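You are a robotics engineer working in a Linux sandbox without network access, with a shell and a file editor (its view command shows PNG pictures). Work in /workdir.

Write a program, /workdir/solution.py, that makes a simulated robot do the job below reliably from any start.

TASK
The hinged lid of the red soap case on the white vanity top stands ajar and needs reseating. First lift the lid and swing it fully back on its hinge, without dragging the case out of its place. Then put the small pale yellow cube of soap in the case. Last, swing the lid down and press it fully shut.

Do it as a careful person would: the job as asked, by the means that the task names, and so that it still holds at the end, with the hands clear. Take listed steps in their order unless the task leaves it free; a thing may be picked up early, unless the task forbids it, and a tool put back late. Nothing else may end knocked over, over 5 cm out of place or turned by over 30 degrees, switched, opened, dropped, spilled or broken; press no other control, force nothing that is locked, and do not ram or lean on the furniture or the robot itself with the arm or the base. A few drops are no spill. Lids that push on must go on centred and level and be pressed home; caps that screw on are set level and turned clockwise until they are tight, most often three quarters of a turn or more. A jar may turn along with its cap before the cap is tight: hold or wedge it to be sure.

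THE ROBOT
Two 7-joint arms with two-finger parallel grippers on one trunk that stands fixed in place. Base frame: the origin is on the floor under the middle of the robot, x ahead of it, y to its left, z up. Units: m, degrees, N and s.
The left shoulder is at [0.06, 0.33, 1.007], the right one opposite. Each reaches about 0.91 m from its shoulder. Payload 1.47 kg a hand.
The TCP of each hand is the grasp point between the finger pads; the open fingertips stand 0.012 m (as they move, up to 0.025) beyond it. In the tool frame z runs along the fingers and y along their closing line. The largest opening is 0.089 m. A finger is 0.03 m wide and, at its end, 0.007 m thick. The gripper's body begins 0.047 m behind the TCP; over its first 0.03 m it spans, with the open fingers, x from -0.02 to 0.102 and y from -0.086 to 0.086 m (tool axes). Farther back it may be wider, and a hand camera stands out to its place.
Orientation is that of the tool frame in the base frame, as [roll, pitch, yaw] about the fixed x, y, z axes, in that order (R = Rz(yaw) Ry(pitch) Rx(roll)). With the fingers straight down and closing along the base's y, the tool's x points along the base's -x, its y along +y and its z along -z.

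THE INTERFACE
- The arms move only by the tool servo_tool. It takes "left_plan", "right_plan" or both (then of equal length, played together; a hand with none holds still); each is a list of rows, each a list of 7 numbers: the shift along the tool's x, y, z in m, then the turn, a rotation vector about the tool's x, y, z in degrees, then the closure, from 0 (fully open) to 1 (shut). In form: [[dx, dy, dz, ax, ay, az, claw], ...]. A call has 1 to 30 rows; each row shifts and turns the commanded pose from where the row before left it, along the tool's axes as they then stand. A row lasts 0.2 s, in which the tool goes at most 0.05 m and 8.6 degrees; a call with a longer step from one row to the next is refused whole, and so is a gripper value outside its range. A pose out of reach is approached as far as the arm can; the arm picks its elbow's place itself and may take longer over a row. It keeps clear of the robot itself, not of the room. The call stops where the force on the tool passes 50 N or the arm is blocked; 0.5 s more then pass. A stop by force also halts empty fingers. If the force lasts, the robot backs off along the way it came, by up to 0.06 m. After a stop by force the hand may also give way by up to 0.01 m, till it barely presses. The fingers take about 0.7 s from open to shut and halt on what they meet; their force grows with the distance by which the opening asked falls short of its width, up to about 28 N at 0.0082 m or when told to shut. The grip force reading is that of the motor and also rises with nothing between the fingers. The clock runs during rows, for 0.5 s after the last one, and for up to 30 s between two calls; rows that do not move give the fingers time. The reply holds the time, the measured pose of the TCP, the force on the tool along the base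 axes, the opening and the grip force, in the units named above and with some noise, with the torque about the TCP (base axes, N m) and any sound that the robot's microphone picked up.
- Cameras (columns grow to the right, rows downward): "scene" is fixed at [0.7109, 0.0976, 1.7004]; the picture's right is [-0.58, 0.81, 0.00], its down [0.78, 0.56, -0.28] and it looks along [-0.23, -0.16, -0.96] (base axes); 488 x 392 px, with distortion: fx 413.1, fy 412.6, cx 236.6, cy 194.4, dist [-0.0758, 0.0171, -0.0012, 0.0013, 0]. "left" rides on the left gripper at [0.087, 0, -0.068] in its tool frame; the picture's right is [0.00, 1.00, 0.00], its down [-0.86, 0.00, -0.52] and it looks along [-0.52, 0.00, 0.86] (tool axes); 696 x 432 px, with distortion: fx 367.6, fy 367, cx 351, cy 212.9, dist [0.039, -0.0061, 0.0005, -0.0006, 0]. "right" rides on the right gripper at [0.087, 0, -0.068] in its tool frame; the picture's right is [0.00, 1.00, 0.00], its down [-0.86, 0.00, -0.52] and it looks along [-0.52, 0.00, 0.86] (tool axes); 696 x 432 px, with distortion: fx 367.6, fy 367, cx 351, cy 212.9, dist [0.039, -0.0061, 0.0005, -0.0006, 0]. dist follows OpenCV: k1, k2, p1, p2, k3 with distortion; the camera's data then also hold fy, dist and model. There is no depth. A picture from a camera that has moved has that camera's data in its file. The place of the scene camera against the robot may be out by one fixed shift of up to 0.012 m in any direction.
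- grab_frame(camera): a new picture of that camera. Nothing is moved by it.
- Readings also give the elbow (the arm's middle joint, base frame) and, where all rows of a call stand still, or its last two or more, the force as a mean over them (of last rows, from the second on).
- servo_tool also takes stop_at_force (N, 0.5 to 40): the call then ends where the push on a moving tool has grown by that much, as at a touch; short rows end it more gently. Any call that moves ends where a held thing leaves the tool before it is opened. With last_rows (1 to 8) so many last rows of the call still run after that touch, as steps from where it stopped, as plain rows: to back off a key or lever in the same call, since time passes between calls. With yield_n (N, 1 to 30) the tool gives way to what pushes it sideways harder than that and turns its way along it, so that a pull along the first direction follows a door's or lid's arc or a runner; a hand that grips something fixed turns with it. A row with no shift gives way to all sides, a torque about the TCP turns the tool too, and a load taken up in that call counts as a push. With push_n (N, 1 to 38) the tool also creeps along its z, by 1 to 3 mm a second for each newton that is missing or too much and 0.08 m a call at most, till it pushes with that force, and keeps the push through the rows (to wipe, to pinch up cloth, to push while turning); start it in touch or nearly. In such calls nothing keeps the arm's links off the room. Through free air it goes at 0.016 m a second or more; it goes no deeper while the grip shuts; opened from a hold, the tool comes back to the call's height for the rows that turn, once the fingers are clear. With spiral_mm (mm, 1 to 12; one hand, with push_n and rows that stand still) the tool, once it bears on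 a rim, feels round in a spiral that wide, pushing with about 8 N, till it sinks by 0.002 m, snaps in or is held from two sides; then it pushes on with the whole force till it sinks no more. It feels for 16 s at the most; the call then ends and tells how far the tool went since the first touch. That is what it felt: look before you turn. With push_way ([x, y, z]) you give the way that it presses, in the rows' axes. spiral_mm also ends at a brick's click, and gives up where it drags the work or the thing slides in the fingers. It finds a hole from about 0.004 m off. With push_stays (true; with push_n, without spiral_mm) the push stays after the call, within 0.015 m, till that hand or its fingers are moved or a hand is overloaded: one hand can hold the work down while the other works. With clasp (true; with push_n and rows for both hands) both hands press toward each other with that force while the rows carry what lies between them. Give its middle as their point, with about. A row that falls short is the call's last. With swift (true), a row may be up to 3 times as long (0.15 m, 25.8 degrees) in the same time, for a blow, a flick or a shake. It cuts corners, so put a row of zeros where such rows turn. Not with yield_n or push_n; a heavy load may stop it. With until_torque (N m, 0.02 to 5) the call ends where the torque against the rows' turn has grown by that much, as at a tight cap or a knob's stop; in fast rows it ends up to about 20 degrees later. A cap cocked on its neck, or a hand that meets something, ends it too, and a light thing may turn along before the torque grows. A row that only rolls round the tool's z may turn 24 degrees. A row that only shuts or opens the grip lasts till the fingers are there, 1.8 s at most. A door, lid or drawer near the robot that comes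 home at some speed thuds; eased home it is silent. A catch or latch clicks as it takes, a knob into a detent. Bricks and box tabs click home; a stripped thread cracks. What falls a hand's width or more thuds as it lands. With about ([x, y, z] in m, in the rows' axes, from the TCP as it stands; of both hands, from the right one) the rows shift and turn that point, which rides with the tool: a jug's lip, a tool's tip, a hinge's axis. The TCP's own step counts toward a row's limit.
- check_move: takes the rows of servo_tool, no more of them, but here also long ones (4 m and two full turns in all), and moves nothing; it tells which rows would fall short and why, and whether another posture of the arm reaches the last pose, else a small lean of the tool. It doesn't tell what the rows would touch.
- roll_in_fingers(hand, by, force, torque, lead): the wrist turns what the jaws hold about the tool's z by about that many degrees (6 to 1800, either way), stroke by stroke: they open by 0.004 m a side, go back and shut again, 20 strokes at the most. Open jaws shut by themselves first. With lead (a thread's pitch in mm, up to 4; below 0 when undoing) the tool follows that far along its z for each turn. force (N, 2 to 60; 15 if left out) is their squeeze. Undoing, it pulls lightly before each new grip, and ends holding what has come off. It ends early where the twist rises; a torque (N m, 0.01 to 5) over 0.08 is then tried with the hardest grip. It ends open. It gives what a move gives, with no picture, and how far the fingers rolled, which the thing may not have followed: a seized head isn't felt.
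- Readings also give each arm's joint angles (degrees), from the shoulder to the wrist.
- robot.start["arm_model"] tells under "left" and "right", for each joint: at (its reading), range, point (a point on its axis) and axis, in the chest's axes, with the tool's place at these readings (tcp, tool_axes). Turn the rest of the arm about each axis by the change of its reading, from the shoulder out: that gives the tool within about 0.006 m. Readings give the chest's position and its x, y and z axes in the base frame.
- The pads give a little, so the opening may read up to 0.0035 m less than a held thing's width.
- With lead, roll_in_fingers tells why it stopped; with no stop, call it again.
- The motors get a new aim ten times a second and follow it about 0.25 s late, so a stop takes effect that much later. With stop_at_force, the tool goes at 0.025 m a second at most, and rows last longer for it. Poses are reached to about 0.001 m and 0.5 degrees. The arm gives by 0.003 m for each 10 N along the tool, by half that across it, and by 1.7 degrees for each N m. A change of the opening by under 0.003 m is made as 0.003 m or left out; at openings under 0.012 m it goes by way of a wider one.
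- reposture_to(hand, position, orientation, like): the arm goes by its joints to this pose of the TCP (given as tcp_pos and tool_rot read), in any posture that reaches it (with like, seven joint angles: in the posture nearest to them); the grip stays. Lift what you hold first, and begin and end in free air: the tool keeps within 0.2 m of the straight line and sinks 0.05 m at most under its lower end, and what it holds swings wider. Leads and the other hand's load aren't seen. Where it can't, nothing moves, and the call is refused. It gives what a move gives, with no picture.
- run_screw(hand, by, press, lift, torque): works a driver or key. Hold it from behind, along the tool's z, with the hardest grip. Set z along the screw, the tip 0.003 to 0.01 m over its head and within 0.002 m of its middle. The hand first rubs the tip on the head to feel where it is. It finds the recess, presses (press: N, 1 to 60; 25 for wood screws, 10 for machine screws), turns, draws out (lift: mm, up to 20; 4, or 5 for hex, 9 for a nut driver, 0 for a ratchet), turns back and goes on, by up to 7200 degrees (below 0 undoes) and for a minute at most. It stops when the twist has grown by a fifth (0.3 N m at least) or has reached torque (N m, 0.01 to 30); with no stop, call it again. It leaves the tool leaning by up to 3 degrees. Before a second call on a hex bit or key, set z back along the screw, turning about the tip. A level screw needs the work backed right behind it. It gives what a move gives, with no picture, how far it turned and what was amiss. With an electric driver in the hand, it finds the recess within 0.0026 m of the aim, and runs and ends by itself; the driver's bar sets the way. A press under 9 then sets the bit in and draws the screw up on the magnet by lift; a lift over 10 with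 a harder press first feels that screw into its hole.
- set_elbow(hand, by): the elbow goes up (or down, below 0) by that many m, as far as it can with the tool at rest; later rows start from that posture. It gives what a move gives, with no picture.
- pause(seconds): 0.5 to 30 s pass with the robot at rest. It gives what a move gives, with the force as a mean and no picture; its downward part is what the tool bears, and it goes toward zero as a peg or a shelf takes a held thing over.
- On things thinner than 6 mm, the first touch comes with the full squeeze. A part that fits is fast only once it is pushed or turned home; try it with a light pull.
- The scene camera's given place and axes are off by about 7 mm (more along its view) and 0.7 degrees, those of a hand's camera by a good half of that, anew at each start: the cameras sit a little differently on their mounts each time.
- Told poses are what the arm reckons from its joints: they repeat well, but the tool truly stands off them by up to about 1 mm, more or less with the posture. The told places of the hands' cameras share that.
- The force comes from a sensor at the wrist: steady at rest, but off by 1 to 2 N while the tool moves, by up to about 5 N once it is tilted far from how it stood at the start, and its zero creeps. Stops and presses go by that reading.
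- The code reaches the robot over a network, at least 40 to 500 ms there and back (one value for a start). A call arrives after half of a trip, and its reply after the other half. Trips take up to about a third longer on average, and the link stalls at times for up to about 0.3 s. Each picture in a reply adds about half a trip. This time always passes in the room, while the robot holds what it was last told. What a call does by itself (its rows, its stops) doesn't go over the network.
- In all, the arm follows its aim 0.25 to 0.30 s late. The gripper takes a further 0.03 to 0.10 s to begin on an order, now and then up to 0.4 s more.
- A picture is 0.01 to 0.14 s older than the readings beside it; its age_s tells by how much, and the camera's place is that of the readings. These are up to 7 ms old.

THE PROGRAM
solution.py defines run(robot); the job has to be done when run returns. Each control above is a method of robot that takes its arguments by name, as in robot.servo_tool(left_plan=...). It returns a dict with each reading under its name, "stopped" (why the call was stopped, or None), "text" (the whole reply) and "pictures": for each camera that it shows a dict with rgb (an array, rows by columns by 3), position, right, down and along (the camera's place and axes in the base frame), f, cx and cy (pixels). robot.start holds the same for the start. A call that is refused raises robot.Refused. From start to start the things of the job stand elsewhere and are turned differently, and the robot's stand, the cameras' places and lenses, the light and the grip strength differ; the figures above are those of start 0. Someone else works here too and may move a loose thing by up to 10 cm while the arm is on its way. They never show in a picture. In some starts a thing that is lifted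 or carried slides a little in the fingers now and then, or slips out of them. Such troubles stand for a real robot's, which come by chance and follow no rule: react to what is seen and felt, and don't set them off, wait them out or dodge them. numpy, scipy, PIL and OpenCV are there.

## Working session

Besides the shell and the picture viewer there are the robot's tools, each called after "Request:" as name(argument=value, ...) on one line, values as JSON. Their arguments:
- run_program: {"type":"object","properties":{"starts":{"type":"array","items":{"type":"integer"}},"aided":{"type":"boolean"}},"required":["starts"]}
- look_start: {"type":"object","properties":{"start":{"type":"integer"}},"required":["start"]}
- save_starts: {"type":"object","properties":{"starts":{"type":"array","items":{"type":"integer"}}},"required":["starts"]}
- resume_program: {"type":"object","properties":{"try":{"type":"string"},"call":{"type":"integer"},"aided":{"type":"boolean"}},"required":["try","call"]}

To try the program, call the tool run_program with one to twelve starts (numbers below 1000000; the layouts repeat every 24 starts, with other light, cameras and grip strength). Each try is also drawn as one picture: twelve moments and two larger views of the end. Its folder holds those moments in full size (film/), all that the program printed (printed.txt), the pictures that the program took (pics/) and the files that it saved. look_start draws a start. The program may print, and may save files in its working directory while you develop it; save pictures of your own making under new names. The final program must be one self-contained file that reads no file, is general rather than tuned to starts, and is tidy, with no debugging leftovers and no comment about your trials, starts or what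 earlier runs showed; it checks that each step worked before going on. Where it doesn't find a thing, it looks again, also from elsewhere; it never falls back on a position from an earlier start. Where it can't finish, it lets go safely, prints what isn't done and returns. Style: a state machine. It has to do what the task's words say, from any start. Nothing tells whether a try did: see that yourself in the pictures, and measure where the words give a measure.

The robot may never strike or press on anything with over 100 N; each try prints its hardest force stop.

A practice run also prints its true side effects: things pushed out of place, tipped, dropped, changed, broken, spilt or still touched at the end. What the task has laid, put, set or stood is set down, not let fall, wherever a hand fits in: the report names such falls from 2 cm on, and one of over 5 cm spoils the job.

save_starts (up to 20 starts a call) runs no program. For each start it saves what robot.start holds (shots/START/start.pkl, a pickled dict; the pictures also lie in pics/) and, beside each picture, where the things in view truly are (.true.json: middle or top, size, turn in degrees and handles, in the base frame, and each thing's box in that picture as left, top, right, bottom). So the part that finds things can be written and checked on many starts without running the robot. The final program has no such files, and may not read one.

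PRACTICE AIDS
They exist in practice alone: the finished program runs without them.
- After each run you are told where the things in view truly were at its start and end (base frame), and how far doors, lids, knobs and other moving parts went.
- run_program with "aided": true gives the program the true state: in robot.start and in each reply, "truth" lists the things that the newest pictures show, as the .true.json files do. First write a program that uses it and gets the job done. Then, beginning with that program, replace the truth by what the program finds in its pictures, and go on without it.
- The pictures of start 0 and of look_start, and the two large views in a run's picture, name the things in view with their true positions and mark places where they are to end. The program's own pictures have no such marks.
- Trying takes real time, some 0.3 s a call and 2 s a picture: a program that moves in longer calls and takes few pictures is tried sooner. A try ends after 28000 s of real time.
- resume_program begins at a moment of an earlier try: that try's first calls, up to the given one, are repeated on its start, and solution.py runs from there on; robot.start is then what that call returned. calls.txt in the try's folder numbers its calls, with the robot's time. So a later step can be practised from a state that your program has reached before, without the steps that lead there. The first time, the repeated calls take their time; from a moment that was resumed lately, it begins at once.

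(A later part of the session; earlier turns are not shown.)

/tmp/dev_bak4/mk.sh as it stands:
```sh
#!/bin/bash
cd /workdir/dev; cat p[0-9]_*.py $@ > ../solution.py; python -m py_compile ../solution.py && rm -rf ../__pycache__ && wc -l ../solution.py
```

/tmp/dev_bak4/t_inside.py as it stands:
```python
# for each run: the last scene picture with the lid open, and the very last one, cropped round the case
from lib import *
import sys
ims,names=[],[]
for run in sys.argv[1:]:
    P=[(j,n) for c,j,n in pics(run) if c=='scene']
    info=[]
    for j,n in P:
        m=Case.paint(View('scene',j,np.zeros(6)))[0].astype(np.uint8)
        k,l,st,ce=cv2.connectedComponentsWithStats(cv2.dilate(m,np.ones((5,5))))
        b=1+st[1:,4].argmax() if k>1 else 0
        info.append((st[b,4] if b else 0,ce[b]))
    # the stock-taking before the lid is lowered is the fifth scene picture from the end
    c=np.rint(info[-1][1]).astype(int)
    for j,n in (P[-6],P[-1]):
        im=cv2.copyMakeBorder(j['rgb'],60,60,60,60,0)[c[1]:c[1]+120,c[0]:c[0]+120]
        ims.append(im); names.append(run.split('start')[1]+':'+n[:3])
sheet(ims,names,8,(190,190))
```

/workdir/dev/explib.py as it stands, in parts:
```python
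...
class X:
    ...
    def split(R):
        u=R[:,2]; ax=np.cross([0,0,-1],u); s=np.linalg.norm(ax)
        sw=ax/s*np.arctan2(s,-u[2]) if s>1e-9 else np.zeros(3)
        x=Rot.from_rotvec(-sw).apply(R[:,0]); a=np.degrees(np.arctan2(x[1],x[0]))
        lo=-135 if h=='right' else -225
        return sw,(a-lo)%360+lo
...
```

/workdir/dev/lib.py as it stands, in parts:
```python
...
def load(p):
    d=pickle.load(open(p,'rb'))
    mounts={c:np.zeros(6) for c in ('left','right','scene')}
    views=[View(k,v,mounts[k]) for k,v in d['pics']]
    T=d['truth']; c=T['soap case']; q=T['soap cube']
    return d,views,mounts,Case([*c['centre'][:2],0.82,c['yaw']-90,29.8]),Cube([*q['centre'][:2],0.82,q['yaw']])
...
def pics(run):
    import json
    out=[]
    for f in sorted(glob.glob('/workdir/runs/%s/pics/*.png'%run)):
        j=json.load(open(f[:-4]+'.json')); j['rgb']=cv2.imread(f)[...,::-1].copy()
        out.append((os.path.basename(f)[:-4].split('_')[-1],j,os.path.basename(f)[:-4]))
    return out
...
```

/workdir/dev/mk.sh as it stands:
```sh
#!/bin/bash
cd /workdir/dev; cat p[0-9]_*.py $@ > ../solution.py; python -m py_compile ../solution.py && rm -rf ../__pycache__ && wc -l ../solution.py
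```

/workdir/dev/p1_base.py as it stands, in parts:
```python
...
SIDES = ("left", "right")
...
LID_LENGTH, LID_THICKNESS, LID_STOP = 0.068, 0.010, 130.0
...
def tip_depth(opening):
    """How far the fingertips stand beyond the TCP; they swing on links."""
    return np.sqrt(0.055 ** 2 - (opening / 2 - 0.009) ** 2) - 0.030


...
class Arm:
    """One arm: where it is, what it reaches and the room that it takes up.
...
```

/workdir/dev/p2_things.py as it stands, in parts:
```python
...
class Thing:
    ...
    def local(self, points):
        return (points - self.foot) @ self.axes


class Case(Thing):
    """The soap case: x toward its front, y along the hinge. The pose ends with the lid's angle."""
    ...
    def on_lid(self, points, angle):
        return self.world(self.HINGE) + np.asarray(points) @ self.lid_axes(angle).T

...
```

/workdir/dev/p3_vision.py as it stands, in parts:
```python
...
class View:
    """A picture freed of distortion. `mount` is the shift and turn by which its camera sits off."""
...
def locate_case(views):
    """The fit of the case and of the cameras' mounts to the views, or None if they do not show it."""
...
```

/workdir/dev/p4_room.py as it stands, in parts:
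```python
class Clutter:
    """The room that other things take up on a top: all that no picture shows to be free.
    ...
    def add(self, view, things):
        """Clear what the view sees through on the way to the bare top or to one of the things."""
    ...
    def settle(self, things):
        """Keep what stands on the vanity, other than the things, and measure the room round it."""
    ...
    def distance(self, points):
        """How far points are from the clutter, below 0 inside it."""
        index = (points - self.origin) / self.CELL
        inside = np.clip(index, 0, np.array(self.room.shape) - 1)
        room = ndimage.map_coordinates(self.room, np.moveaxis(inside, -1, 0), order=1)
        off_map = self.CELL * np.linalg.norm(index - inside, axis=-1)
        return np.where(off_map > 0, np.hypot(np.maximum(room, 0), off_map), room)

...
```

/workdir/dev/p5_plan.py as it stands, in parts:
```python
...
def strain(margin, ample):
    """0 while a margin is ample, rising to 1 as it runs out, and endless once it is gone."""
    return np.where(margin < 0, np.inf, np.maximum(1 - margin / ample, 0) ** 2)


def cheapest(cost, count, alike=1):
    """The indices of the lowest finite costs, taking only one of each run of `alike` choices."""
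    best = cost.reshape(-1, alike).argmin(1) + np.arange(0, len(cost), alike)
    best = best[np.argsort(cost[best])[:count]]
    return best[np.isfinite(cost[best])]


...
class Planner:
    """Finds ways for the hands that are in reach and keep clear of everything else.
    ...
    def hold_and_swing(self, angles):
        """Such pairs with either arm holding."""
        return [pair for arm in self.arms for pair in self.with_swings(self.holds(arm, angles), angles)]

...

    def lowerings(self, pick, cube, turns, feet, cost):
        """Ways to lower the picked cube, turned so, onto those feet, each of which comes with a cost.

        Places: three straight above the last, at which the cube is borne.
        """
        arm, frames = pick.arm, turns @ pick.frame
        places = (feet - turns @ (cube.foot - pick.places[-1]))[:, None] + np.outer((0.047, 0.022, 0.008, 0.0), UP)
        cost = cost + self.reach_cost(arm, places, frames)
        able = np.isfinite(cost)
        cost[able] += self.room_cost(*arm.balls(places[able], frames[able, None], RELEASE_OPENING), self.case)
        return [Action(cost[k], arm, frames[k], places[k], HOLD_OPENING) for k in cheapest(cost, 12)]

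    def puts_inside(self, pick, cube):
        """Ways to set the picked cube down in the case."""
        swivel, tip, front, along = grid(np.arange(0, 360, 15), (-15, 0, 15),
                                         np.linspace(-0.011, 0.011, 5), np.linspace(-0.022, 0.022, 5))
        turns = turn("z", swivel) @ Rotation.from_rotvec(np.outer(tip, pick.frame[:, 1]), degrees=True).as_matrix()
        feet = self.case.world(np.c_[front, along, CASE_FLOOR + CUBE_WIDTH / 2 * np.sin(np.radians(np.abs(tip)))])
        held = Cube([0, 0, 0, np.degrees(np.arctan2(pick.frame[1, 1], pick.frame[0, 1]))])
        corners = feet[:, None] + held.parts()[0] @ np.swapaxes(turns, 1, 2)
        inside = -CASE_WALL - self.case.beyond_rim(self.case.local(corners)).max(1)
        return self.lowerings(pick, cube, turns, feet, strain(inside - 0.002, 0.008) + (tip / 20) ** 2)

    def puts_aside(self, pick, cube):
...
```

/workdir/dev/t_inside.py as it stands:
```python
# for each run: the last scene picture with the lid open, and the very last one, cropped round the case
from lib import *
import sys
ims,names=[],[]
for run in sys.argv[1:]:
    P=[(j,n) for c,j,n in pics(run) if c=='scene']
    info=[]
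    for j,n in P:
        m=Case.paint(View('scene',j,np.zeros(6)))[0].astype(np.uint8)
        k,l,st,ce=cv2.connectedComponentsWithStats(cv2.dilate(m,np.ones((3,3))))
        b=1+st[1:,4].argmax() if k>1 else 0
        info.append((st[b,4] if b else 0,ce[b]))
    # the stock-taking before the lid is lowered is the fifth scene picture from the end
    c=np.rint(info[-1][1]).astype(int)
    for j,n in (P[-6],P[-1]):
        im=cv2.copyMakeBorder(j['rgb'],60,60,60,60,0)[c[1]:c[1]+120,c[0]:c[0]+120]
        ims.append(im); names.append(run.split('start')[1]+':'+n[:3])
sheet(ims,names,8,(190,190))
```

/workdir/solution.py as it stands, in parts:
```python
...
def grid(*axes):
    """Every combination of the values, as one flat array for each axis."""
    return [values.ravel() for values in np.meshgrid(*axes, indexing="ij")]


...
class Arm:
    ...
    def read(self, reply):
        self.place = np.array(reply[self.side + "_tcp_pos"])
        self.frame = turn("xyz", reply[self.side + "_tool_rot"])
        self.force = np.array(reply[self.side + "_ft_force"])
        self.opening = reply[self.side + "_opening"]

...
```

```bash
cd /workdir/dev && python - <<'E'
def sub(f,a,b):
    s=open(f).read(); assert s.count(a)==1,(f,a,s.count(a)); open(f,'w').write(s.replace(a,b))
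sub('p5_plan.py','def lowerings(self, pick, cube, turns, feet, cost):','def lowerings(self, pick, cube, turns, feet, cost, alike=1):')
sub('p5_plan.py','HOLD_OPENING) for k in cheapest(cost, 12)]','HOLD_OPENING) for k in cheapest(cost, 20, alike)]')
sub('p5_plan.py','''        """Ways to set the picked cube down in the case."""
        swivel, tip, front, along = grid(np.arange(0, 360, 15), (-15, 0, 15),
                                         np.linspace(-0.011, 0.011, 5), np.linspace(-0.022, 0.022, 5))
''','''        """Ways to set the picked cube down in the case, each with the hand turned differently."""
        spots = np.linspace(-1, 1, 5)
        swivel, tip, front, along = grid(np.arange(0, 360, 15), (-15, 0, 15), 0.011 * spots, 0.022 * spots)
''')
sub('p5_plan.py','''        return self.lowerings(pick, cube, turns, feet, strain(inside - 0.002, 0.008) + (tip / 20) ** 2)
''','''        cost = strain(inside - 0.002, 0.008) + (tip / 20) ** 2
        return self.lowerings(pick, cube, turns, feet, cost, len(spots) ** 2)
''')
E
./mk.sh; awk 'length>120' ../solution.py; tail -3 ../solution.py; cp ../solution.py /tmp/final_v4.py
```

```text
1514 ../solution.py

def run(robot):
    Job(robot).run()
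```

Request:
run_program(starts=[144,145,146,147,268,149,150,151,152,153,154,155])

```text
start 144: the program ran to its end; ended at 518 s after 279 calls; force stops 0; side effects: none; picture: runs/043_start144/film.png
truly, at the start (base frame, m): soap case lid middle [0.725, 0.07, 0.875], turned to 29.8 degrees (shut 0.0, open 130.0); soap cube middle [0.619, -0.097, 0.832], turned 85.0 degrees; soap case middle [0.721, 0.064, 0.836], turned -32.0 degrees; drinking glass middle [0.569, 0.39, 0.868], turned -90.0 degrees; hair roller middle [0.689, 0.35, 0.851], turned -90.0 degrees; mosquito mat middle [0.749, 0.17, 0.822], turned -75.0 degrees; mosquito mat middle [0.749, 0.22, 0.822], turned -90.0 degrees; hair dryer middle [0.749, -0.171, 0.852], turned -90.0 degrees; roller heater switch middle [0.794, 0.315, 0.845], turned to -9.0 degrees (shut -9.0, open 9.0)
truly, at the end (base frame, m): soap case lid middle [0.725, 0.065, 0.858], turned to -0.0 degrees (shut 0.0, open 130.0); soap case middle [0.725, 0.065, 0.836], turned -33.0 degrees; brush head middle [0.678, 0.57, 1.032], turned to -0.0 degrees (shut 0.0, open 360.0); drinking glass middle [0.569, 0.39, 0.868], turned -90.0 degrees
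truly, parts that move: soap case lid turns from 0 (shut) to 130 (open) degrees: 29.8 at the start, -0 to 130 on the way, -0 at the end; roller heater switch turns from -9 (shut) to 9 (open) degrees: -9 at the start, -9 to -9 on the way, -9 at the end; brush head turns from 0 (shut) to 360 (open) degrees: -0 at the start, -0 to -0 on the way, -0 at the end; charger contact lid turns from 0 (shut) to 100 (open) degrees: 100 at the start, 100 to 100 on the way, 100 at the end; vaporiser switch turns from -9 (shut) to 9 (open) degrees: -9 at the start, -9 to -9 on the way, -9 at the end; hair dryer switch turns from -9 (shut) to 9 (open) degrees: -9 at the start, -9 to -9 on the way, -9 at the end; vanity top right drawer slides from 0 (shut) to 362 (open) mm: 0 at the start, 0 to 0 on the way, 0 at the end
Setback in taking the soap: the cube does not show where it was
Done: the lid was swung back, the soap is in the case and the lid is shut.

start 145: the program ran to its end; ended at 392 s after 222 calls; force stops 0; side effects: none; picture: runs/043_start145/film.png
truly, at the start (base frame, m): soap case lid middle [0.562, 0.035, 0.875], turned to 29.8 degrees (shut 0.0, open 130.0); soap cube middle [0.615, 0.15, 0.832], turned 30.0 degrees; soap case middle [0.561, 0.028, 0.836], turned -11.0 degrees; drinking glass middle [0.569, 0.29, 0.868], turned -90.0 degrees; hair roller middle [0.689, 0.25, 0.851], turned -90.0 degrees; hair roller middle [0.689, 0.31, 0.851], turned -90.0 degrees
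truly, at the end (base frame, m): soap case lid middle [0.563, 0.03, 0.858], turned to -0.0 degrees (shut 0.0, open 130.0); soap case middle [0.563, 0.03, 0.836], turned -11.0 degrees; brush head middle [0.678, 0.47, 1.032], turned to -0.0 degrees (shut 0.0, open 360.0); drinking glass middle [0.569, 0.29, 0.868], turned -90.0 degrees; toothbrush button middle [0.674, 0.47, 0.91], slid to -0.0 (shut 0.0, open 0.003)
truly, parts that move: soap case lid turns from 0 (shut) to 130 (open) degrees: 29.8 at the start, -0 to 130 on the way, -0 at the end; brush head turns from 0 (shut) to 360 (open) degrees: -0 at the start, -0 to -0 on the way, -0 at the end; toothbrush button slides from 0 (shut) to 3 (open) mm: -0 at the start, -0 to -0 on the way, -0 at the end; roller heater switch turns from -9 (shut) to 9 (open) degrees: -9 at the start, -9 to -9 on the way, -9 at the end; vaporiser switch turns from -9 (shut) to 9 (open) degrees: -9 at the start, -9 to -9 on the way, -9 at the end; charger contact lid turns from 0 (shut) to 100 (open) degrees: 100 at the start, 100 to 100 on the way, 100 at the end; hair dryer switch turns from -9 (shut) to 9 (open) degrees: -9 at the start, -9 to -9 on the way, -9 at the end; vanity top right drawer slides from 0 (shut) to 362 (open) mm: 0 at the start, 0 to 0 on the way, 0 at the end
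Done: the lid was swung back, the soap is in the case and the lid is shut.

start 146: the program ran to its end; ended at 398 s after 220 calls; force stops 0; side effects: none; picture: runs/043_start146/film.png
truly, at the start (base frame, m): soap case lid middle [0.635, 0.157, 0.875], turned to 29.8 degrees (shut 0.0, open 130.0); soap cube middle [0.74, -0.029, 0.832], turned -49.0 degrees; soap case middle [0.633, 0.164, 0.836], turned -163.0 degrees; drinking glass middle [0.569, 0.39, 0.868], turned -90.0 degrees; hair roller middle [0.689, 0.35, 0.851], turned -90.0 degrees; hair dryer middle [0.749, -0.171, 0.852], turned -90.0 degrees; hair roller middle [0.689, 0.41, 0.851], turned -90.0 degrees; hair dryer switch middle [0.744, -0.212, 0.872], turned to -9.0 degrees (shut -9.0, open 9.0); mosquito mat middle [0.749, 0.22, 0.822], turned -90.0 degrees; mosquito mat middle [0.749, 0.17, 0.822], turned -75.0 degrees
truly, at the end (base frame, m): soap case lid middle [0.639, 0.162, 0.858], turned to -0.0 degrees (shut 0.0, open 130.0); soap case middle [0.639, 0.162, 0.836], turned -162.0 degrees; brush head middle [0.678, 0.57, 1.032], turned to -0.0 degrees (shut 0.0, open 360.0); drinking glass middle [0.569, 0.39, 0.868], turned -90.0 degrees
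truly, parts that move: soap case lid turns from 0 (shut) to 130 (open) degrees: 29.8 at the start, -0 to 130 on the way, -0 at the end; hair dryer switch turns from -9 (shut) to 9 (open) degrees: -9 at the start, -9 to -9 on the way, -9 at the end; brush head turns from 0 (shut) to 360 (open) degrees: -0 at the start, -0 to -0 on the way, -0 at the end; roller heater switch turns from -9 (shut) to 9 (open) degrees: -9 at the start, -9 to -9 on the way, -9 at the end; vaporiser switch turns from -9 (shut) to 9 (open) degrees: -9 at the start, -9 to -9 on the way, -9 at the end; charger contact lid turns from 0 (shut) to 100 (open) degrees: 100 at the start, 100 to 100 on the way, 100 at the end; toothbrush button slides from 0 (shut) to 3 (open) mm: -0 at the start, -0 to -0 on the way, -0 at the end; vanity top right drawer slides from 0 (shut) to 362 (open) mm: 0 at the start, 0 to 0 on the way, 0 at the end
Done: the lid was swung back, the soap is in the case and the lid is shut.

start 147: the program ran to its end; ended at 387 s after 222 calls; force stops 0; side effects: none; picture: runs/043_start147/film.png
truly, at the start (base frame, m): soap case lid middle [0.602, 0.064, 0.875], turned to 29.8 degrees (shut 0.0, open 130.0); soap cube middle [0.604, -0.025, 0.832], turned -100.0 degrees; soap case middle [0.609, 0.063, 0.836], turned 85.0 degrees; drinking glass middle [0.569, 0.29, 0.868], turned -90.0 degrees
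truly, at the end (base frame, m): soap case lid middle [0.606, 0.063, 0.858], turned to -0.0 degrees (shut 0.0, open 130.0); soap case middle [0.606, 0.063, 0.836], turned 85.0 degrees; brush head middle [0.678, 0.47, 1.032], turned to -0.0 degrees (shut 0.0, open 360.0); drinking glass middle [0.569, 0.29, 0.868], turned -90.0 degrees; toothbrush button middle [0.674, 0.47, 0.91], slid to -0.0 (shut 0.0, open 0.003)
truly, parts that move: soap case lid turns from 0 (shut) to 130 (open) degrees: 29.8 at the start, -0 to 130 on the way, -0 at the end; brush head turns from 0 (shut) to 360 (open) degrees: -0 at the start, -0 to -0 on the way, -0 at the end; toothbrush button slides from 0 (shut) to 3 (open) mm: -0 at the start, -0 to -0 on the way, -0 at the end; roller heater switch turns from -9 (shut) to 9 (open) degrees: -9 at the start, -9 to -9 on the way, -9 at the end; vaporiser switch turns from -9 (shut) to 9 (open) degrees: -9 at the start, -9 to -9 on the way, -9 at the end; charger contact lid turns from 0 (shut) to 100 (open) degrees: 100 at the start, 100 to 100 on the way, 100 at the end; hair dryer switch turns from -9 (shut) to 9 (open) degrees: -9 at the start, -9 to -9 on the way, -9 at the end; vanity top right drawer slides from 0 (shut) to 362 (open) mm: 0 at the start, 0 to 0 on the way, 0 at the end
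Done: the lid was swung back, the soap is in the case and the lid is shut.

start 268: the program ran to its end; ended at 441 s after 253 calls; force stops 0; side effects: none; picture: runs/043_start268/film.png
truly, at the start (base frame, m): soap case lid middle [0.649, -0.082, 0.875], turned to 29.8 degrees (shut 0.0, open 130.0); soap cube middle [0.57, -0.208, 0.832], turned -86.0 degrees; soap case middle [0.65, -0.075, 0.836], turned 168.0 degrees; drinking glass middle [0.569, 0.34, 0.868], turned -90.0 degrees; hair dryer middle [0.749, -0.221, 0.852], turned -90.0 degrees; hair dryer switch middle [0.744, -0.262, 0.872], turned to -9.0 degrees (shut -9.0, open 9.0)
truly, at the end (base frame, m): soap case lid middle [0.657, -0.065, 0.858], turned to -0.0 degrees (shut 0.0, open 130.0); soap case middle [0.657, -0.065, 0.836], turned 179.0 degrees; brush head middle [0.678, 0.52, 1.032], turned to -0.0 degrees (shut 0.0, open 360.0); drinking glass middle [0.569, 0.34, 0.868], turned -90.0 degrees; toothbrush button middle [0.674, 0.52, 0.91], slid to -0.0 (shut 0.0, open 0.003)
truly, parts that move: soap case lid turns from 0 (shut) to 130 (open) degrees: 29.8 at the start, -0 to 130 on the way, -0 at the end; hair dryer switch turns from -9 (shut) to 9 (open) degrees: -9 at the start, -9 to -9 on the way, -9 at the end; toothbrush button slides from 0 (shut) to 3 (open) mm: -0 at the start, -0 to -0 on the way, -0 at the end; brush head turns from 0 (shut) to 360 (open) degrees: -0 at the start, -0 to -0 on the way, -0 at the end; charger contact lid turns from 0 (shut) to 100 (open) degrees: 100 at the start, 100 to 100 on the way, 100 at the end; vaporiser switch turns from -9 (shut) to 9 (open) degrees: -9 at the start, -9 to -9 on the way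, -9 at the end; roller heater switch turns from -9 (shut) to 9 (open) degrees: -9 at the start, -9 to -9 on the way, -9 at the end; vanity top right drawer slides from 0 (shut) to 362 (open) mm: 0 at the start, 0 to 0 on the way, 0 at the end
Setback in checking the case: the case or its lid is not where it should be
Done: the lid was swung back, the soap is in the case and the lid is shut.

start 149: the program ran to its end; ended at 458 s after 222 calls; force stops 0; side effects: none; picture: runs/043_start149/film.png
truly, at the start (base frame, m): soap case lid middle [0.728, 0.247, 0.875], turned to 29.8 degrees (shut 0.0, open 130.0); soap cube middle [0.572, -0.044, 0.832], turned -25.0 degrees; soap case middle [0.726, 0.254, 0.836], turned -163.0 degrees; drinking glass middle [0.619, 0.39, 0.868], turned -90.0 degrees; hair roller middle [0.739, 0.35, 0.851], turned -90.0 degrees; tissue wad middle [0.608, 0.623, 0.834], turned -89.0 degrees; hair roller middle [0.739, 0.41, 0.851], turned -90.0 degrees; hair dryer middle [0.799, -0.171, 0.852], turned -90.0 degrees; electric toothbrush middle [0.739, 0.57, 0.93], turned -90.0 degrees
truly, at the end (base frame, m): soap case lid middle [0.73, 0.251, 0.858], turned to -0.0 degrees (shut 0.0, open 130.0); soap case middle [0.73, 0.251, 0.836], turned -163.0 degrees; drinking glass middle [0.619, 0.39, 0.868], turned -90.0 degrees; brush head middle [0.728, 0.57, 1.032], turned to -0.0 degrees (shut 0.0, open 360.0)
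truly, parts that move: soap case lid turns from 0 (shut) to 130 (open) degrees: 29.8 at the start, -0 to 130 on the way, -0 at the end; brush head turns from 0 (shut) to 360 (open) degrees: -0 at the start, -0 to -0 on the way, -0 at the end; roller heater switch turns from -9 (shut) to 9 (open) degrees: -9 at the start, -9 to -9 on the way, -9 at the end; toothbrush button slides from 0 (shut) to 3 (open) mm: -0 at the start, -0 to -0 on the way, -0 at the end; vaporiser switch turns from -9 (shut) to 9 (open) degrees: -9 at the start, -9 to -9 on the way, -9 at the end; charger contact lid turns from 0 (shut) to 100 (open) degrees: 100 at the start, 100 to 100 on the way, 100 at the end; hair dryer switch turns from -9 (shut) to 9 (open) degrees: -9 at the start, -9 to -9 on the way, -9 at the end; vanity top middle drawer slides from 0 (shut) to 362 (open) mm: 0 at the start, 0 to 0 on the way, 0 at the end
Done: the lid was swung back, the soap is in the case and the lid is shut.

start 150: the program ran to its end; ended at 417 s after 222 calls; force stops 0; side effects: none; picture: runs/043_start150/film.png
truly, at the start (base frame, m): soap case lid middle [0.561, 0.227, 0.875], turned to 29.8 degrees (shut 0.0, open 130.0); soap cube middle [0.541, -0.235, 0.832], turned -112.0 degrees; soap case middle [0.558, 0.233, 0.836], turned -153.0 degrees; drinking glass middle [0.569, 0.34, 0.868], turned -90.0 degrees; hair dryer middle [0.749, -0.221, 0.852], turned -90.0 degrees; hair roller middle [0.689, 0.3, 0.851], turned -90.0 degrees; mosquito mat middle [0.749, 0.12, 0.822], turned -75.0 degrees; hair roller middle [0.689, 0.36, 0.851], turned -90.0 degrees; hair dryer switch middle [0.744, -0.262, 0.872], turned to -9.0 degrees (shut -9.0,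 open 9.0); mosquito mat middle [0.749, 0.17, 0.822], turned -90.0 degrees
truly, at the end (base frame, m): soap case lid middle [0.563, 0.228, 0.858], turned to -0.0 degrees (shut 0.0, open 130.0); soap case middle [0.563, 0.228, 0.836], turned -152.0 degrees; brush head middle [0.678, 0.52, 1.032], turned to -0.0 degrees (shut 0.0, open 360.0); drinking glass middle [0.569, 0.34, 0.868], turned -90.0 degrees; toothbrush button middle [0.674, 0.52, 0.91], slid to -0.0 (shut 0.0, open 0.003)
truly, parts that move: soap case lid turns from 0 (shut) to 130 (open) degrees: 29.8 at the start, -0 to 130 on the way, -0 at the end; hair dryer switch turns from -9 (shut) to 9 (open) degrees: -9 at the start, -9 to -9 on the way, -9 at the end; brush head turns from 0 (shut) to 360 (open) degrees: -0 at the start, -0 to -0 on the way, -0 at the end; toothbrush button slides from 0 (shut) to 3 (open) mm: -0 at the start, -0 to -0 on the way, -0 at the end; roller heater switch turns from -9 (shut) to 9 (open) degrees: -9 at the start, -9 to -9 on the way, -9 at the end; vaporiser switch turns from -9 (shut) to 9 (open) degrees: -9 at the start, -9 to -9 on the way, -9 at the end; charger contact lid turns from 0 (shut) to 100 (open) degrees: 100 at the start, 100 to 100 on the way, 100 at the end; vanity top middle drawer slides from 0 (shut) to 362 (open) mm: 0 at the start, 0 to 0 on the way, 0 at the end
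Done: the lid was swung back, the soap is in the case and the lid is shut.

start 151: the program ran to its end; ended at 422 s after 223 calls; force stops 0; side effects: none; picture: runs/043_start151/film.png
truly, at the start (base frame, m): soap case lid middle [0.543, 0.103, 0.875], turned to 29.8 degrees (shut 0.0, open 130.0); soap cube middle [0.588, 0.195, 0.832], turned -158.0 degrees; soap case middle [0.543, 0.096, 0.836], turned 0.0 degrees; drinking glass middle [0.569, 0.39, 0.868], turned -90.0 degrees; hair roller middle [0.689, 0.35, 0.851], turned -90.0 degrees; hair roller middle [0.689, 0.41, 0.851], turned -90.0 degrees; toothbrush button middle [0.674, 0.57, 0.91], slid to -0.0 (shut 0.0, open 0.003); electric toothbrush middle [0.689, 0.57, 0.93], turned -90.0 degrees; tissue wad middle [0.558, 0.623, 0.834], turned -89.0 degrees; roller heater switch middle [0.794, 0.315, 0.845], turned to -9.0 degrees (shut -9.0, open 9.0); mosquito mat middle [0.749, 0.22, 0.822], turned -90.0 degrees; mosquito mat middle [0.749, 0.17, 0.822], turned -75.0 degrees; roller heater middle [0.849, 0.37, 0.845], turned -90.0 degrees; lotion bottle middle [0.619, 0.74, 0.911], turned -90.0 degrees
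truly, at the end (base frame, m): soap case lid middle [0.544, 0.1, 0.858], turned to -0.0 degrees (shut 0.0, open 130.0); soap case middle [0.544, 0.101, 0.836], turned 0.0 degrees; brush head middle [0.678, 0.57, 1.032], turned to -0.0 degrees (shut 0.0, open 360.0); drinking glass middle [0.569, 0.39, 0.868], turned -90.0 degrees
truly, parts that move: soap case lid turns from 0 (shut) to 130 (open) degrees: 29.8 at the start, -0 to 130 on the way, -0 at the end; toothbrush button slides from 0 (shut) to 3 (open) mm: -0 at the start, -0 to -0 on the way, -0 at the end; roller heater switch turns from -9 (shut) to 9 (open) degrees: -9 at the start, -9 to -9 on the way, -9 at the end; brush head turns from 0 (shut) to 360 (open) degrees: -0 at the start, -0 to -0 on the way, -0 at the end; vaporiser switch turns from -9 (shut) to 9 (open) degrees: -9 at the start, -9 to -9 on the way, -9 at the end; charger contact lid turns from 0 (shut) to 100 (open) degrees: 100 at the start, 100 to 100 on the way, 100 at the end; hair dryer switch turns from -9 (shut) to 9 (open) degrees: -9 at the start, -9 to -9 on the way, -9 at the end; vanity top right drawer slides from 0 (shut) to 362 (open) mm: 0 at the start, 0 to 0 on the way, 0 at the end
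Done: the lid was swung back, the soap is in the case and the lid is shut.

start 152: the program ran to its end; ended at 398 s after 221 calls; force stops 0; side effects: none; picture: runs/043_start152/film.png
truly, at the start (base frame, m): soap case lid middle [0.631, 0.158, 0.875], turned to 29.8 degrees (shut 0.0, open 130.0); soap cube middle [0.629, -0.011, 0.832], turned 172.0 degrees; soap case middle [0.624, 0.161, 0.836], turned -110.0 degrees; drinking glass middle [0.619, 0.29, 0.868], turned -90.0 degrees; hair roller middle [0.739, 0.25, 0.851], turned -90.0 degrees; hair roller middle [0.739, 0.31, 0.851], turned -90.0 degrees; tissue wad middle [0.608, 0.523, 0.834], turned -89.0 degrees
truly, at the end (base frame, m): soap case lid middle [0.626, 0.16, 0.858], turned to -0.0 degrees (shut 0.0, open 130.0); soap case middle [0.627, 0.16, 0.836], turned -110.0 degrees; brush head middle [0.728, 0.47, 1.032], turned to -0.0 degrees (shut 0.0, open 360.0); drinking glass middle [0.619, 0.29, 0.868], turned -90.0 degrees
truly, parts that move: soap case lid turns from 0 (shut) to 130 (open) degrees: 29.8 at the start, -0 to 130 on the way, -0 at the end; brush head turns from 0 (shut) to 360 (open) degrees: -0 at the start, -0 to -0 on the way, -0 at the end; toothbrush button slides from 0 (shut) to 3 (open) mm: -0 at the start, -0 to -0 on the way, -0 at the end; roller heater switch turns from -9 (shut) to 9 (open) degrees: -9 at the start, -9 to -9 on the way, -9 at the end; vaporiser switch turns from -9 (shut) to 9 (open) degrees: -9 at the start, -9 to -9 on the way, -9 at the end; charger contact lid turns from 0 (shut) to 100 (open) degrees: 100 at the start, 100 to 100 on the way, 100 at the end; vanity top middle drawer slides from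 0 (shut) to 362 (open) mm: 0 at the start, 0 to 0 on the way, 0 at the end; vanity top right drawer slides from 0 (shut) to 362 (open) mm: 0 at the start, 0 to 0 on the way, 0 at the end
Done: the lid was swung back, the soap is in the case and the lid is shut.

start 153: the program ran to its end; ended at 397 s after 221 calls; force stops 0; side effects: none; picture: runs/043_start153/film.png
truly, at the start (base frame, m): soap case lid middle [0.739, 0.026, 0.875], turned to 29.8 degrees (shut 0.0, open 130.0); soap cube middle [0.564, -0.214, 0.832], turned 140.0 degrees; soap case middle [0.734, 0.031, 0.836], turned -136.0 degrees; drinking glass middle [0.569, 0.34, 0.868], turned -90.0 degrees; hair roller middle [0.689, 0.3, 0.851], turned -90.0 degrees
truly, at the end (base frame, m): soap case lid middle [0.739, 0.029, 0.858], turned to -0.0 degrees (shut 0.0, open 130.0); soap case middle [0.739, 0.029, 0.836], turned -135.0 degrees; brush head middle [0.678, 0.52, 1.032], turned to -0.0 degrees (shut 0.0, open 360.0); drinking glass middle [0.569, 0.34, 0.868], turned -90.0 degrees; toothbrush button middle [0.674, 0.52, 0.91], slid to -0.0 (shut 0.0, open 0.003)
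truly, parts that move: soap case lid turns from 0 (shut) to 130 (open) degrees: 29.8 at the start, -0 to 130 on the way, -0 at the end; toothbrush button slides from 0 (shut) to 3 (open) mm: -0 at the start, -0 to -0 on the way, -0 at the end; brush head turns from 0 (shut) to 360 (open) degrees: -0 at the start, -0 to -0 on the way, -0 at the end; vaporiser switch turns from -9 (shut) to 9 (open) degrees: -9 at the start, -9 to -9 on the way, -9 at the end; roller heater switch turns from -9 (shut) to 9 (open) degrees: -9 at the start, -9 to -9 on the way, -9 at the end; charger contact lid turns from 0 (shut) to 100 (open) degrees: 100 at the start, 100 to 100 on the way, 100 at the end; hair dryer switch turns from -9 (shut) to 9 (open) degrees: -9 at the start, -9 to -9 on the way, -9 at the end; vanity top right drawer slides from 0 (shut) to 362 (open) mm: 0 at the start, 0 to 0 on the way, 0 at the end
Done: the lid was swung back, the soap is in the case and the lid is shut.

start 154: the program ran to its end; ended at 406 s after 220 calls; force stops 0; side effects: none; picture: runs/043_start154/film.png
truly, at the start (base frame, m): soap case lid middle [0.644, 0.131, 0.875], turned to 29.8 degrees (shut 0.0, open 130.0); soap cube middle [0.567, -0.236, 0.832], turned -81.0 degrees; soap case middle [0.65, 0.128, 0.836], turned 61.0 degrees; drinking glass middle [0.569, 0.34, 0.868], turned -90.0 degrees; hair roller middle [0.689, 0.3, 0.851], turned -90.0 degrees; hair roller middle [0.689, 0.36, 0.851], turned -90.0 degrees; mosquito mat middle [0.749, 0.17, 0.822], turned -90.0 degrees; brush head middle [0.678, 0.52, 1.032], turned to -0.0 degrees (shut 0.0, open 360.0); mosquito mat middle [0.749, 0.12, 0.822], turned -75.0 degrees; toothbrush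 button middle [0.674, 0.52, 0.91], slid to -0.0 (shut 0.0, open 0.003); roller heater switch middle [0.794, 0.265, 0.845], turned to -9.0 degrees (shut -9.0, open 9.0)
truly, at the end (base frame, m): soap case lid middle [0.647, 0.129, 0.858], turned to -0.0 degrees (shut 0.0, open 130.0); soap case middle [0.647, 0.129, 0.836], turned 61.0 degrees; brush head middle [0.678, 0.52, 1.032], turned to -0.0 degrees (shut 0.0, open 360.0); drinking glass middle [0.569, 0.34, 0.868], turned -90.0 degrees; toothbrush button middle [0.674, 0.52, 0.91], slid to -0.0 (shut 0.0, open 0.003)
truly, parts that move: soap case lid turns from 0 (shut) to 130 (open) degrees: 29.8 at the start, -0 to 130 on the way, -0 at the end; brush head turns from 0 (shut) to 360 (open) degrees: -0 at the start, -0 to -0 on the way, -0 at the end; toothbrush button slides from 0 (shut) to 3 (open) mm: -0 at the start, -0 to -0 on the way, -0 at the end; roller heater switch turns from -9 (shut) to 9 (open) degrees: -9 at the start, -9 to -9 on the way, -9 at the end; vaporiser switch turns from -9 (shut) to 9 (open) degrees: -9 at the start, -9 to -9 on the way, -9 at the end; charger contact lid turns from 0 (shut) to 100 (open) degrees: 100 at the start, 100 to 100 on the way, 100 at the end; hair dryer switch turns from -9 (shut) to 9 (open) degrees: -9 at the start, -9 to -9 on the way, -9 at the end; vanity top right drawer slides from 0 (shut) to 362 (open) mm: 0 at the start, 0 to 0 on the way, 0 at the end
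Done: the lid was swung back, the soap is in the case and the lid is shut.

start 155: the program ran to its end; ended at 394 s after 222 calls; force stops 0; side effects: none; picture: runs/043_start155/film.png
truly, at the start (base frame, m): soap case lid middle [0.643, 0.156, 0.875], turned to 29.8 degrees (shut 0.0, open 130.0); soap cube middle [0.67, 0.068, 0.832], turned 81.0 degrees; soap case middle [0.642, 0.163, 0.836], turned -176.0 degrees; hair dryer middle [0.799, -0.171, 0.852], turned -90.0 degrees; hair dryer switch middle [0.794, -0.212, 0.872], turned to -9.0 degrees (shut -9.0, open 9.0)
truly, at the end (base frame, m): soap case lid middle [0.645, 0.16, 0.858], turned to -0.0 degrees (shut 0.0, open 130.0); soap case middle [0.645, 0.16, 0.836], turned -177.0 degrees; drinking glass middle [0.619, 0.39, 0.868], turned -90.0 degrees; brush head middle [0.728, 0.57, 1.032], turned to -0.0 degrees (shut 0.0, open 360.0)
truly, parts that move: soap case lid turns from 0 (shut) to 130 (open) degrees: 29.8 at the start, -0 to 130 on the way, -0 at the end; hair dryer switch turns from -9 (shut) to 9 (open) degrees: -9 at the start, -9 to -9 on the way, -9 at the end; brush head turns from 0 (shut) to 360 (open) degrees: -0 at the start, -0 to -0 on the way, -0 at the end; roller heater switch turns from -9 (shut) to 9 (open) degrees: -9 at the start, -9 to -9 on the way, -9 at the end; vaporiser switch turns from -9 (shut) to 9 (open) degrees: -9 at the start, -9 to -9 on the way, -9 at the end; toothbrush button slides from 0 (shut) to 3 (open) mm: -0 at the start, -0 to -0 on the way, -0 at the end; charger contact lid turns from 0 (shut) to 100 (open) degrees: 100 at the start, 100 to 100 on the way, 100 at the end; vanity top right drawer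 slides from 0 (shut) to 362 (open) mm: 0 at the start, 0 to 0 on the way, 0 at the end
Done: the lid was swung back, the soap is in the case and the lid is shut.
```

```bash
cd /workdir/dev && python t_inside.py $(cd ../runs; ls -d 043_*) && cat p4_room.py && cat > t_snag.py <<'E'
from lib import *
from multiprocessing import Pool
np.set_printoptions(suppress=True,linewidth=200,precision=1)
runs=sorted(os.path.basename(r) for r in glob.glob('/workdir/runs/04[03]_*')+glob.glob('/workdir/runs/039_*')+glob.glob('/workdir/runs/038_start124'))
def one(run):
    P=pics(run)[3:12]; mounts={c:np.zeros(6) for c in ('left','right','scene')}
    V=[View(c,j,mounts[c]) for c,j,n in P]
    f=locate_case(V)
    for c,ch in f.mount_changes.items(): mounts[c]+=ch
    case=f.thing; C=Clutter(case.foot[2])
    for v in V:
        if v.camera in SIDES: C.add(v,[case])
    C.settle([case])
    r,a=grid(np.linspace(0.02,LID_LENGTH,5),np.linspace(-0.05,0.05,11))
    d=C.distance(case.on_lid(np.c_[r,a,0*r+LID_THICKNESS],130)).reshape(5,11)
    pickle.dump((case.pose,{k:v for k,v in C.__dict__.items()}),open('/tmp/w_%s.pkl'%run,'wb'))
    return run,int(run.split('start')[1])%24,d.min(0)*1000
with Pool(2) as p:
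    for run,l,d in sorted(p.map(one,runs),key=lambda x:x[1]): print(run,l,np.rint(d).astype(int))
E
time python t_snag.py
```

```text
class Clutter:
    """The room that other things take up on a top: all that no picture shows to be free.

    Once settled, `room` holds each cell's distance from it, `ground` each spot's distance from the end of the bare top,
    and `front` the x of the vanity's front edge.
    """

    CELL, TALLEST = 0.006, 0.24

    def __init__(self, top):
        self.top, self.origin = top, np.array([0.36, -0.66, top])
        shape = np.ceil(np.array([0.66, 1.32, self.TALLEST]) / self.CELL).astype(int)
        self.cells = (self.origin + self.CELL * np.moveaxis(np.indices(shape), 0, -1)).astype(np.float32)
        self.free = np.zeros(shape, bool)
        self.looks, self.bare = np.zeros(shape[:2]), np.zeros(shape[:2])
        self.room, self.ground, self.front = np.zeros(shape), np.zeros(shape[:2]), self.origin[0]

    def add(self, view, things):
        """Clear what the view sees through on the way to the bare top or to one of the things."""
        bare = view.bare_top(self.top)
        self.looks += view.sample(view.rgb.max(2) > 0.2 * view.white.max(), self.cells[:, :, 0])
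        self.bare += view.sample(bare, self.cells[:, :, 0])
        sight = np.where(bare, np.inf, 0.0)
        for thing in things:
            shown = ndimage.binary_dilation(thing.paint(view)[0] & view.silhouette(thing), iterations=5)
            sight[shown & ~bare] = view.depth(thing.middle)
        unknown = ~self.free
        depth = view.depth(self.cells[unknown])
        self.free[unknown] = (depth > 0.02) & (depth < view.sample(sight, self.cells[unknown]))

    def settle(self, things):
        """Keep what stands on the vanity, other than the things, and measure the room round it."""
        bare = ndimage.binary_opening((self.bare > 0.6 * self.looks) & (self.bare > 1), iterations=2)
        labels, _ = ndimage.label(bare)
        widest = labels == 1 + np.bincount(labels.ravel(), minlength=2)[1:].argmax()
        front = np.percentile([row.argmax() for row in widest.T if row.any()] or [0], 25)
        taken = ~self.free
        taken[:int(front)] = False
        self.front = self.origin[0] + self.CELL * front
        for thing in things:
            taken[taken] = ~thing.covers(self.cells[taken])
        taken &= ndimage.binary_dilation(taken[:, :, 1], iterations=3)[..., None]
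        for level in range(1, taken.shape[2]):
            support = ndimage.binary_opening(taken[:, :, level - 1], np.ones((2, 2)))
            taken[:, :, level] &= ndimage.binary_dilation(support)
        depth = ndimage.distance_transform_edt(taken, self.CELL) - self.CELL
        self.room = np.where(taken, -depth, ndimage.distance_transform_edt(~taken, self.CELL))
        self.ground = ndimage.distance_transform_edt(widest, self.CELL)

    def distance(self, points):
        """How far points are from the clutter, below 0 inside it."""
        index = (points - self.origin) / self.CELL
        inside = np.clip(index, 0, np.array(self.room.shape) - 1)
        room = ndimage.map_coordinates(self.room, np.moveaxis(inside, -1, 0), order=1)
        off_map = self.CELL * np.linalg.norm(index - inside, axis=-1)
        return np.where(off_map > 0, np.hypot(np.maximum(room, 0), off_map), room)

    def bare_round(self, points):
        """How far the top is seen to be bare all round the points."""
        return ndimage.map_coordinates(self.ground, ((points - self.origin) / self.CELL).T[:2], order=1)
043_start144 0 [32 32 34 40 46 45 43 43 38 28 18]
043_start145 1 [88 81 74 67 62 58 56 55 56 57 59]
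043_start146 2 [43 42 42 42 42 42 42 43 45 49 54]
043_start147 3 [ 51  55  60  66  73  81  89  98 106 109 108]
038_start124 4 [-10  -6   1  11  18  27  36  42  43  43  45]
039_start148 4 [-10  -3   2  11  20  30  40  43  43  43  45]
039_start172 4 [-9 -6  1 10 20 28 36 42 45 48 54]
039_start196 4 [-10  -7   2   9  15  24  31  40  43  43  45]
039_start220 4 [-10  -5   1  10  18  26  35  43  47  52  58]
039_start244 4 [-9 -8  0  5 15 24 33 41 43 43 45]
043_start268 4 [-10  -4   1  11  19  24  31  40  45  48  54]
043_start149 5 [14 12 16 24 32 41 45 50 55 62 70]
043_start150 6 [43 42 42 42 42 42 42 43 43 46 50]
043_start151 7 [92 83 74 66 58 50 43 37 33 32 33]
043_start152 8 [47 44 42 43 43 43 43 43 43 42 43]
043_start153 9 [-6 -1  7 15 23 32 30 30 32 36 42]
043_start154 10 [121 117 114 112 111 111 110 110 111 102  94]
043_start155 11 [42 36 31 28 29 33 38 45 52 61 69]
040_start132 12 [81 72 64 55 47 39 31 25 21 19 17]
040_start133 13 [115 113 111 111 106  99  93  88  83  80  78]
040_start134 14 [36 29 23 18 15 17 22 26 33 41 48]
040_start135 15 [69 61 53 46 40 35 34 34 37 41 45]
040_start136 16 [ 45  48  53  59  65  73  81  90  98 107 116]
040_start137 17 [43 43 43 42 43 44 43 43 45 49 54]
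040_start138 18 [43 42 42 42 42 42 42 42 42 44 46]
040_start139 19 [19 24 31 40 46 50 56 63 71 79 87]
040_start140 20 [10 17 26 36 45 55 64 72 71 67 64]
040_start141 21 [42 42 42 42 41 37 32 22 13  5 -3]
040_start142 22 [116 113 112 111 110 109 109 110 112 115 119]
040_start143 23 [114 112 110 110 107  98  89  80  71  62  54]
real	1m16.753s
user	2m24.582s
sys	0m3.094s
```

View /workdir/view/sheet.png

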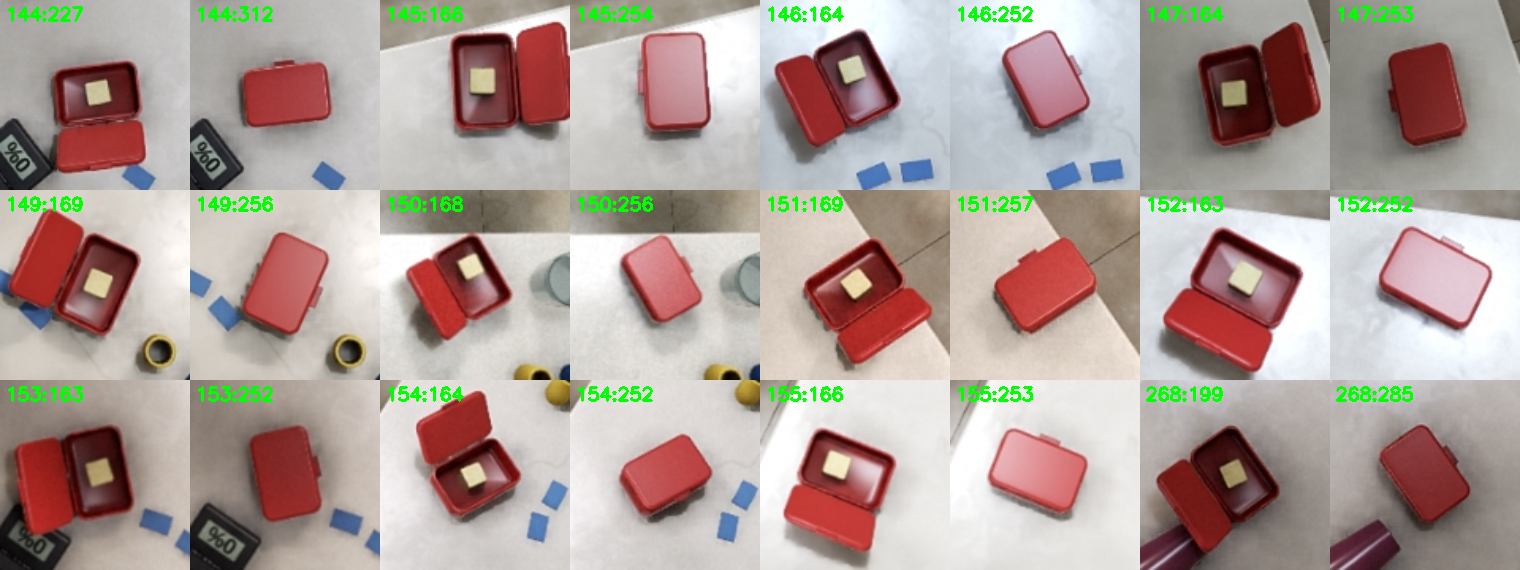

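```bash
cd /workdir/dev && cat > t_snag2.py <<'E'
from lib import *
np.set_printoptions(suppress=True,linewidth=200,precision=3)
import sys
for run in sys.argv[1:]:
    pose,d=pickle.load(open('/tmp/w_%s.pkl'%run,'rb')); case=Case(pose); C=Clutter(pose[2]); C.__dict__.update(d)
    start=pickle.load(open('/workdir/shots/%d/start.pkl'%(int(run.split('start')[1])%24),'rb'))
    arms=[Arm(s,start) for s in SIDES]
    P=Planner(arms,case,C); angles=np.linspace(case.lid,130,11)
    pairs=sorted(P.hold_and_swing(angles),key=lambda p:p[0])
    print(run)
    seen=set()
    for cost,(h,s) in pairs:
        y=case.local(h.places[-1]+tip_depth(0)*h.frame[:,2]); key=(h.arm.side,y[1]>0)
        if key not in seen:
            seen.add(key); print('  %.2f hold %.2f'%(cost,h.cost),h.arm.side,y,h.frame[:,2],'swing %.2f'%s.cost,s.opening,case.local(s.places[8]+tip_depth(0)*s.frame[:,2]))
E
python t_snag2.py 043_start268 039_start196 039_start244 038_start124 043_start153 040_start141
```

```text
043_start268
  1.62 hold 0.86 right [0.039 0.035 0.037] [ 0.875 -0.235 -0.423] swing 0.27 0.0 [-0.002 -0.     0.075]
  1.84 hold 0.90 left [0.016 0.05  0.037] [ 0.235 -0.875 -0.423] swing 0.74 0.089 [-0.058  0.     0.08 ]
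  2.13 hold 1.06 left [ 0.035 -0.033  0.033] [ 0.106 -0.472 -0.875] swing 0.27 0.089 [-0.055  0.013  0.094]
039_start196
  1.42 hold 0.82 left [ 0.025 -0.043  0.036] [-0.    -0.743 -0.669] swing 0.20 0.089 [-0.055  0.013  0.103]
  1.99 hold 0.89 right [0.042 0.038 0.037] [ 0.913 -0.023 -0.408] swing 0.66 0.089 [-0.052  0.     0.112]
  2.11 hold 0.65 left [0.04  0.036 0.037] [ 0.875 -0.259 -0.408] swing 1.05 0.089 [-0.058 -0.     0.08 ]
039_start244
  1.25 hold 0.37 left [ 0.03  -0.054  0.035] [ 0.135 -0.751 -0.646] swing 0.25 0.089 [-0.057  0.013  0.095]
  1.82 hold 0.42 left [0.016 0.05  0.037] [ 0.235 -0.875 -0.423] swing 1.19 0.089 [-0.056  0.     0.072]
  1.93 hold 1.05 right [0.043 0.042 0.036] [ 0.888  0.214 -0.408] swing 0.02 0.089 [-0.054  0.015  0.108]
038_start124
  1.23 hold 0.52 right [0.039 0.035 0.037] [ 0.875 -0.235 -0.423] swing 0.21 0.0 [-0.003 -0.     0.076]
  1.40 hold 0.50 left [ 0.03  -0.054  0.035] [ 0.135 -0.751 -0.646] swing 0.26 0.089 [-0.056  0.013  0.095]
  1.42 hold 0.51 left [0.016 0.05  0.037] [ 0.235 -0.875 -0.423] swing 0.70 0.089 [-0.059  0.     0.08 ]
043_start153
  0.83 hold 0.50 right [0.04  0.036 0.037] [ 0.662  0.629 -0.408] swing 0.01 0.089 [-0.053  0.     0.112]
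  0.85 hold 0.44 left [ 0.037 -0.016  0.033] [ 0.02  -0.483 -0.875] swing 0.20 0.089 [-0.056  0.013  0.103]
  3.31 hold 0.45 left [0.025 0.029 0.038] [ 0.888 -0.214 -0.408] swing 0.96 0.089 [-0.057 -0.02   0.09 ]
040_start141
  0.32 hold 0.27 right [0.04  0.024 0.037] [ 0.785  0.453 -0.423] swing 0.05 0.0 [-0.003 -0.033  0.076]
  0.52 hold 0.25 left [ 0.03  -0.019  0.036] [ 0.192 -0.718 -0.669] swing 0.26 0.089 [-0.058  0.013  0.098]
  0.74 hold 0.46 left [0.017 0.052 0.038] [ 0.779 -0.477 -0.408] swing 0.07 0.089 [-0.058 -0.053  0.09 ]
```

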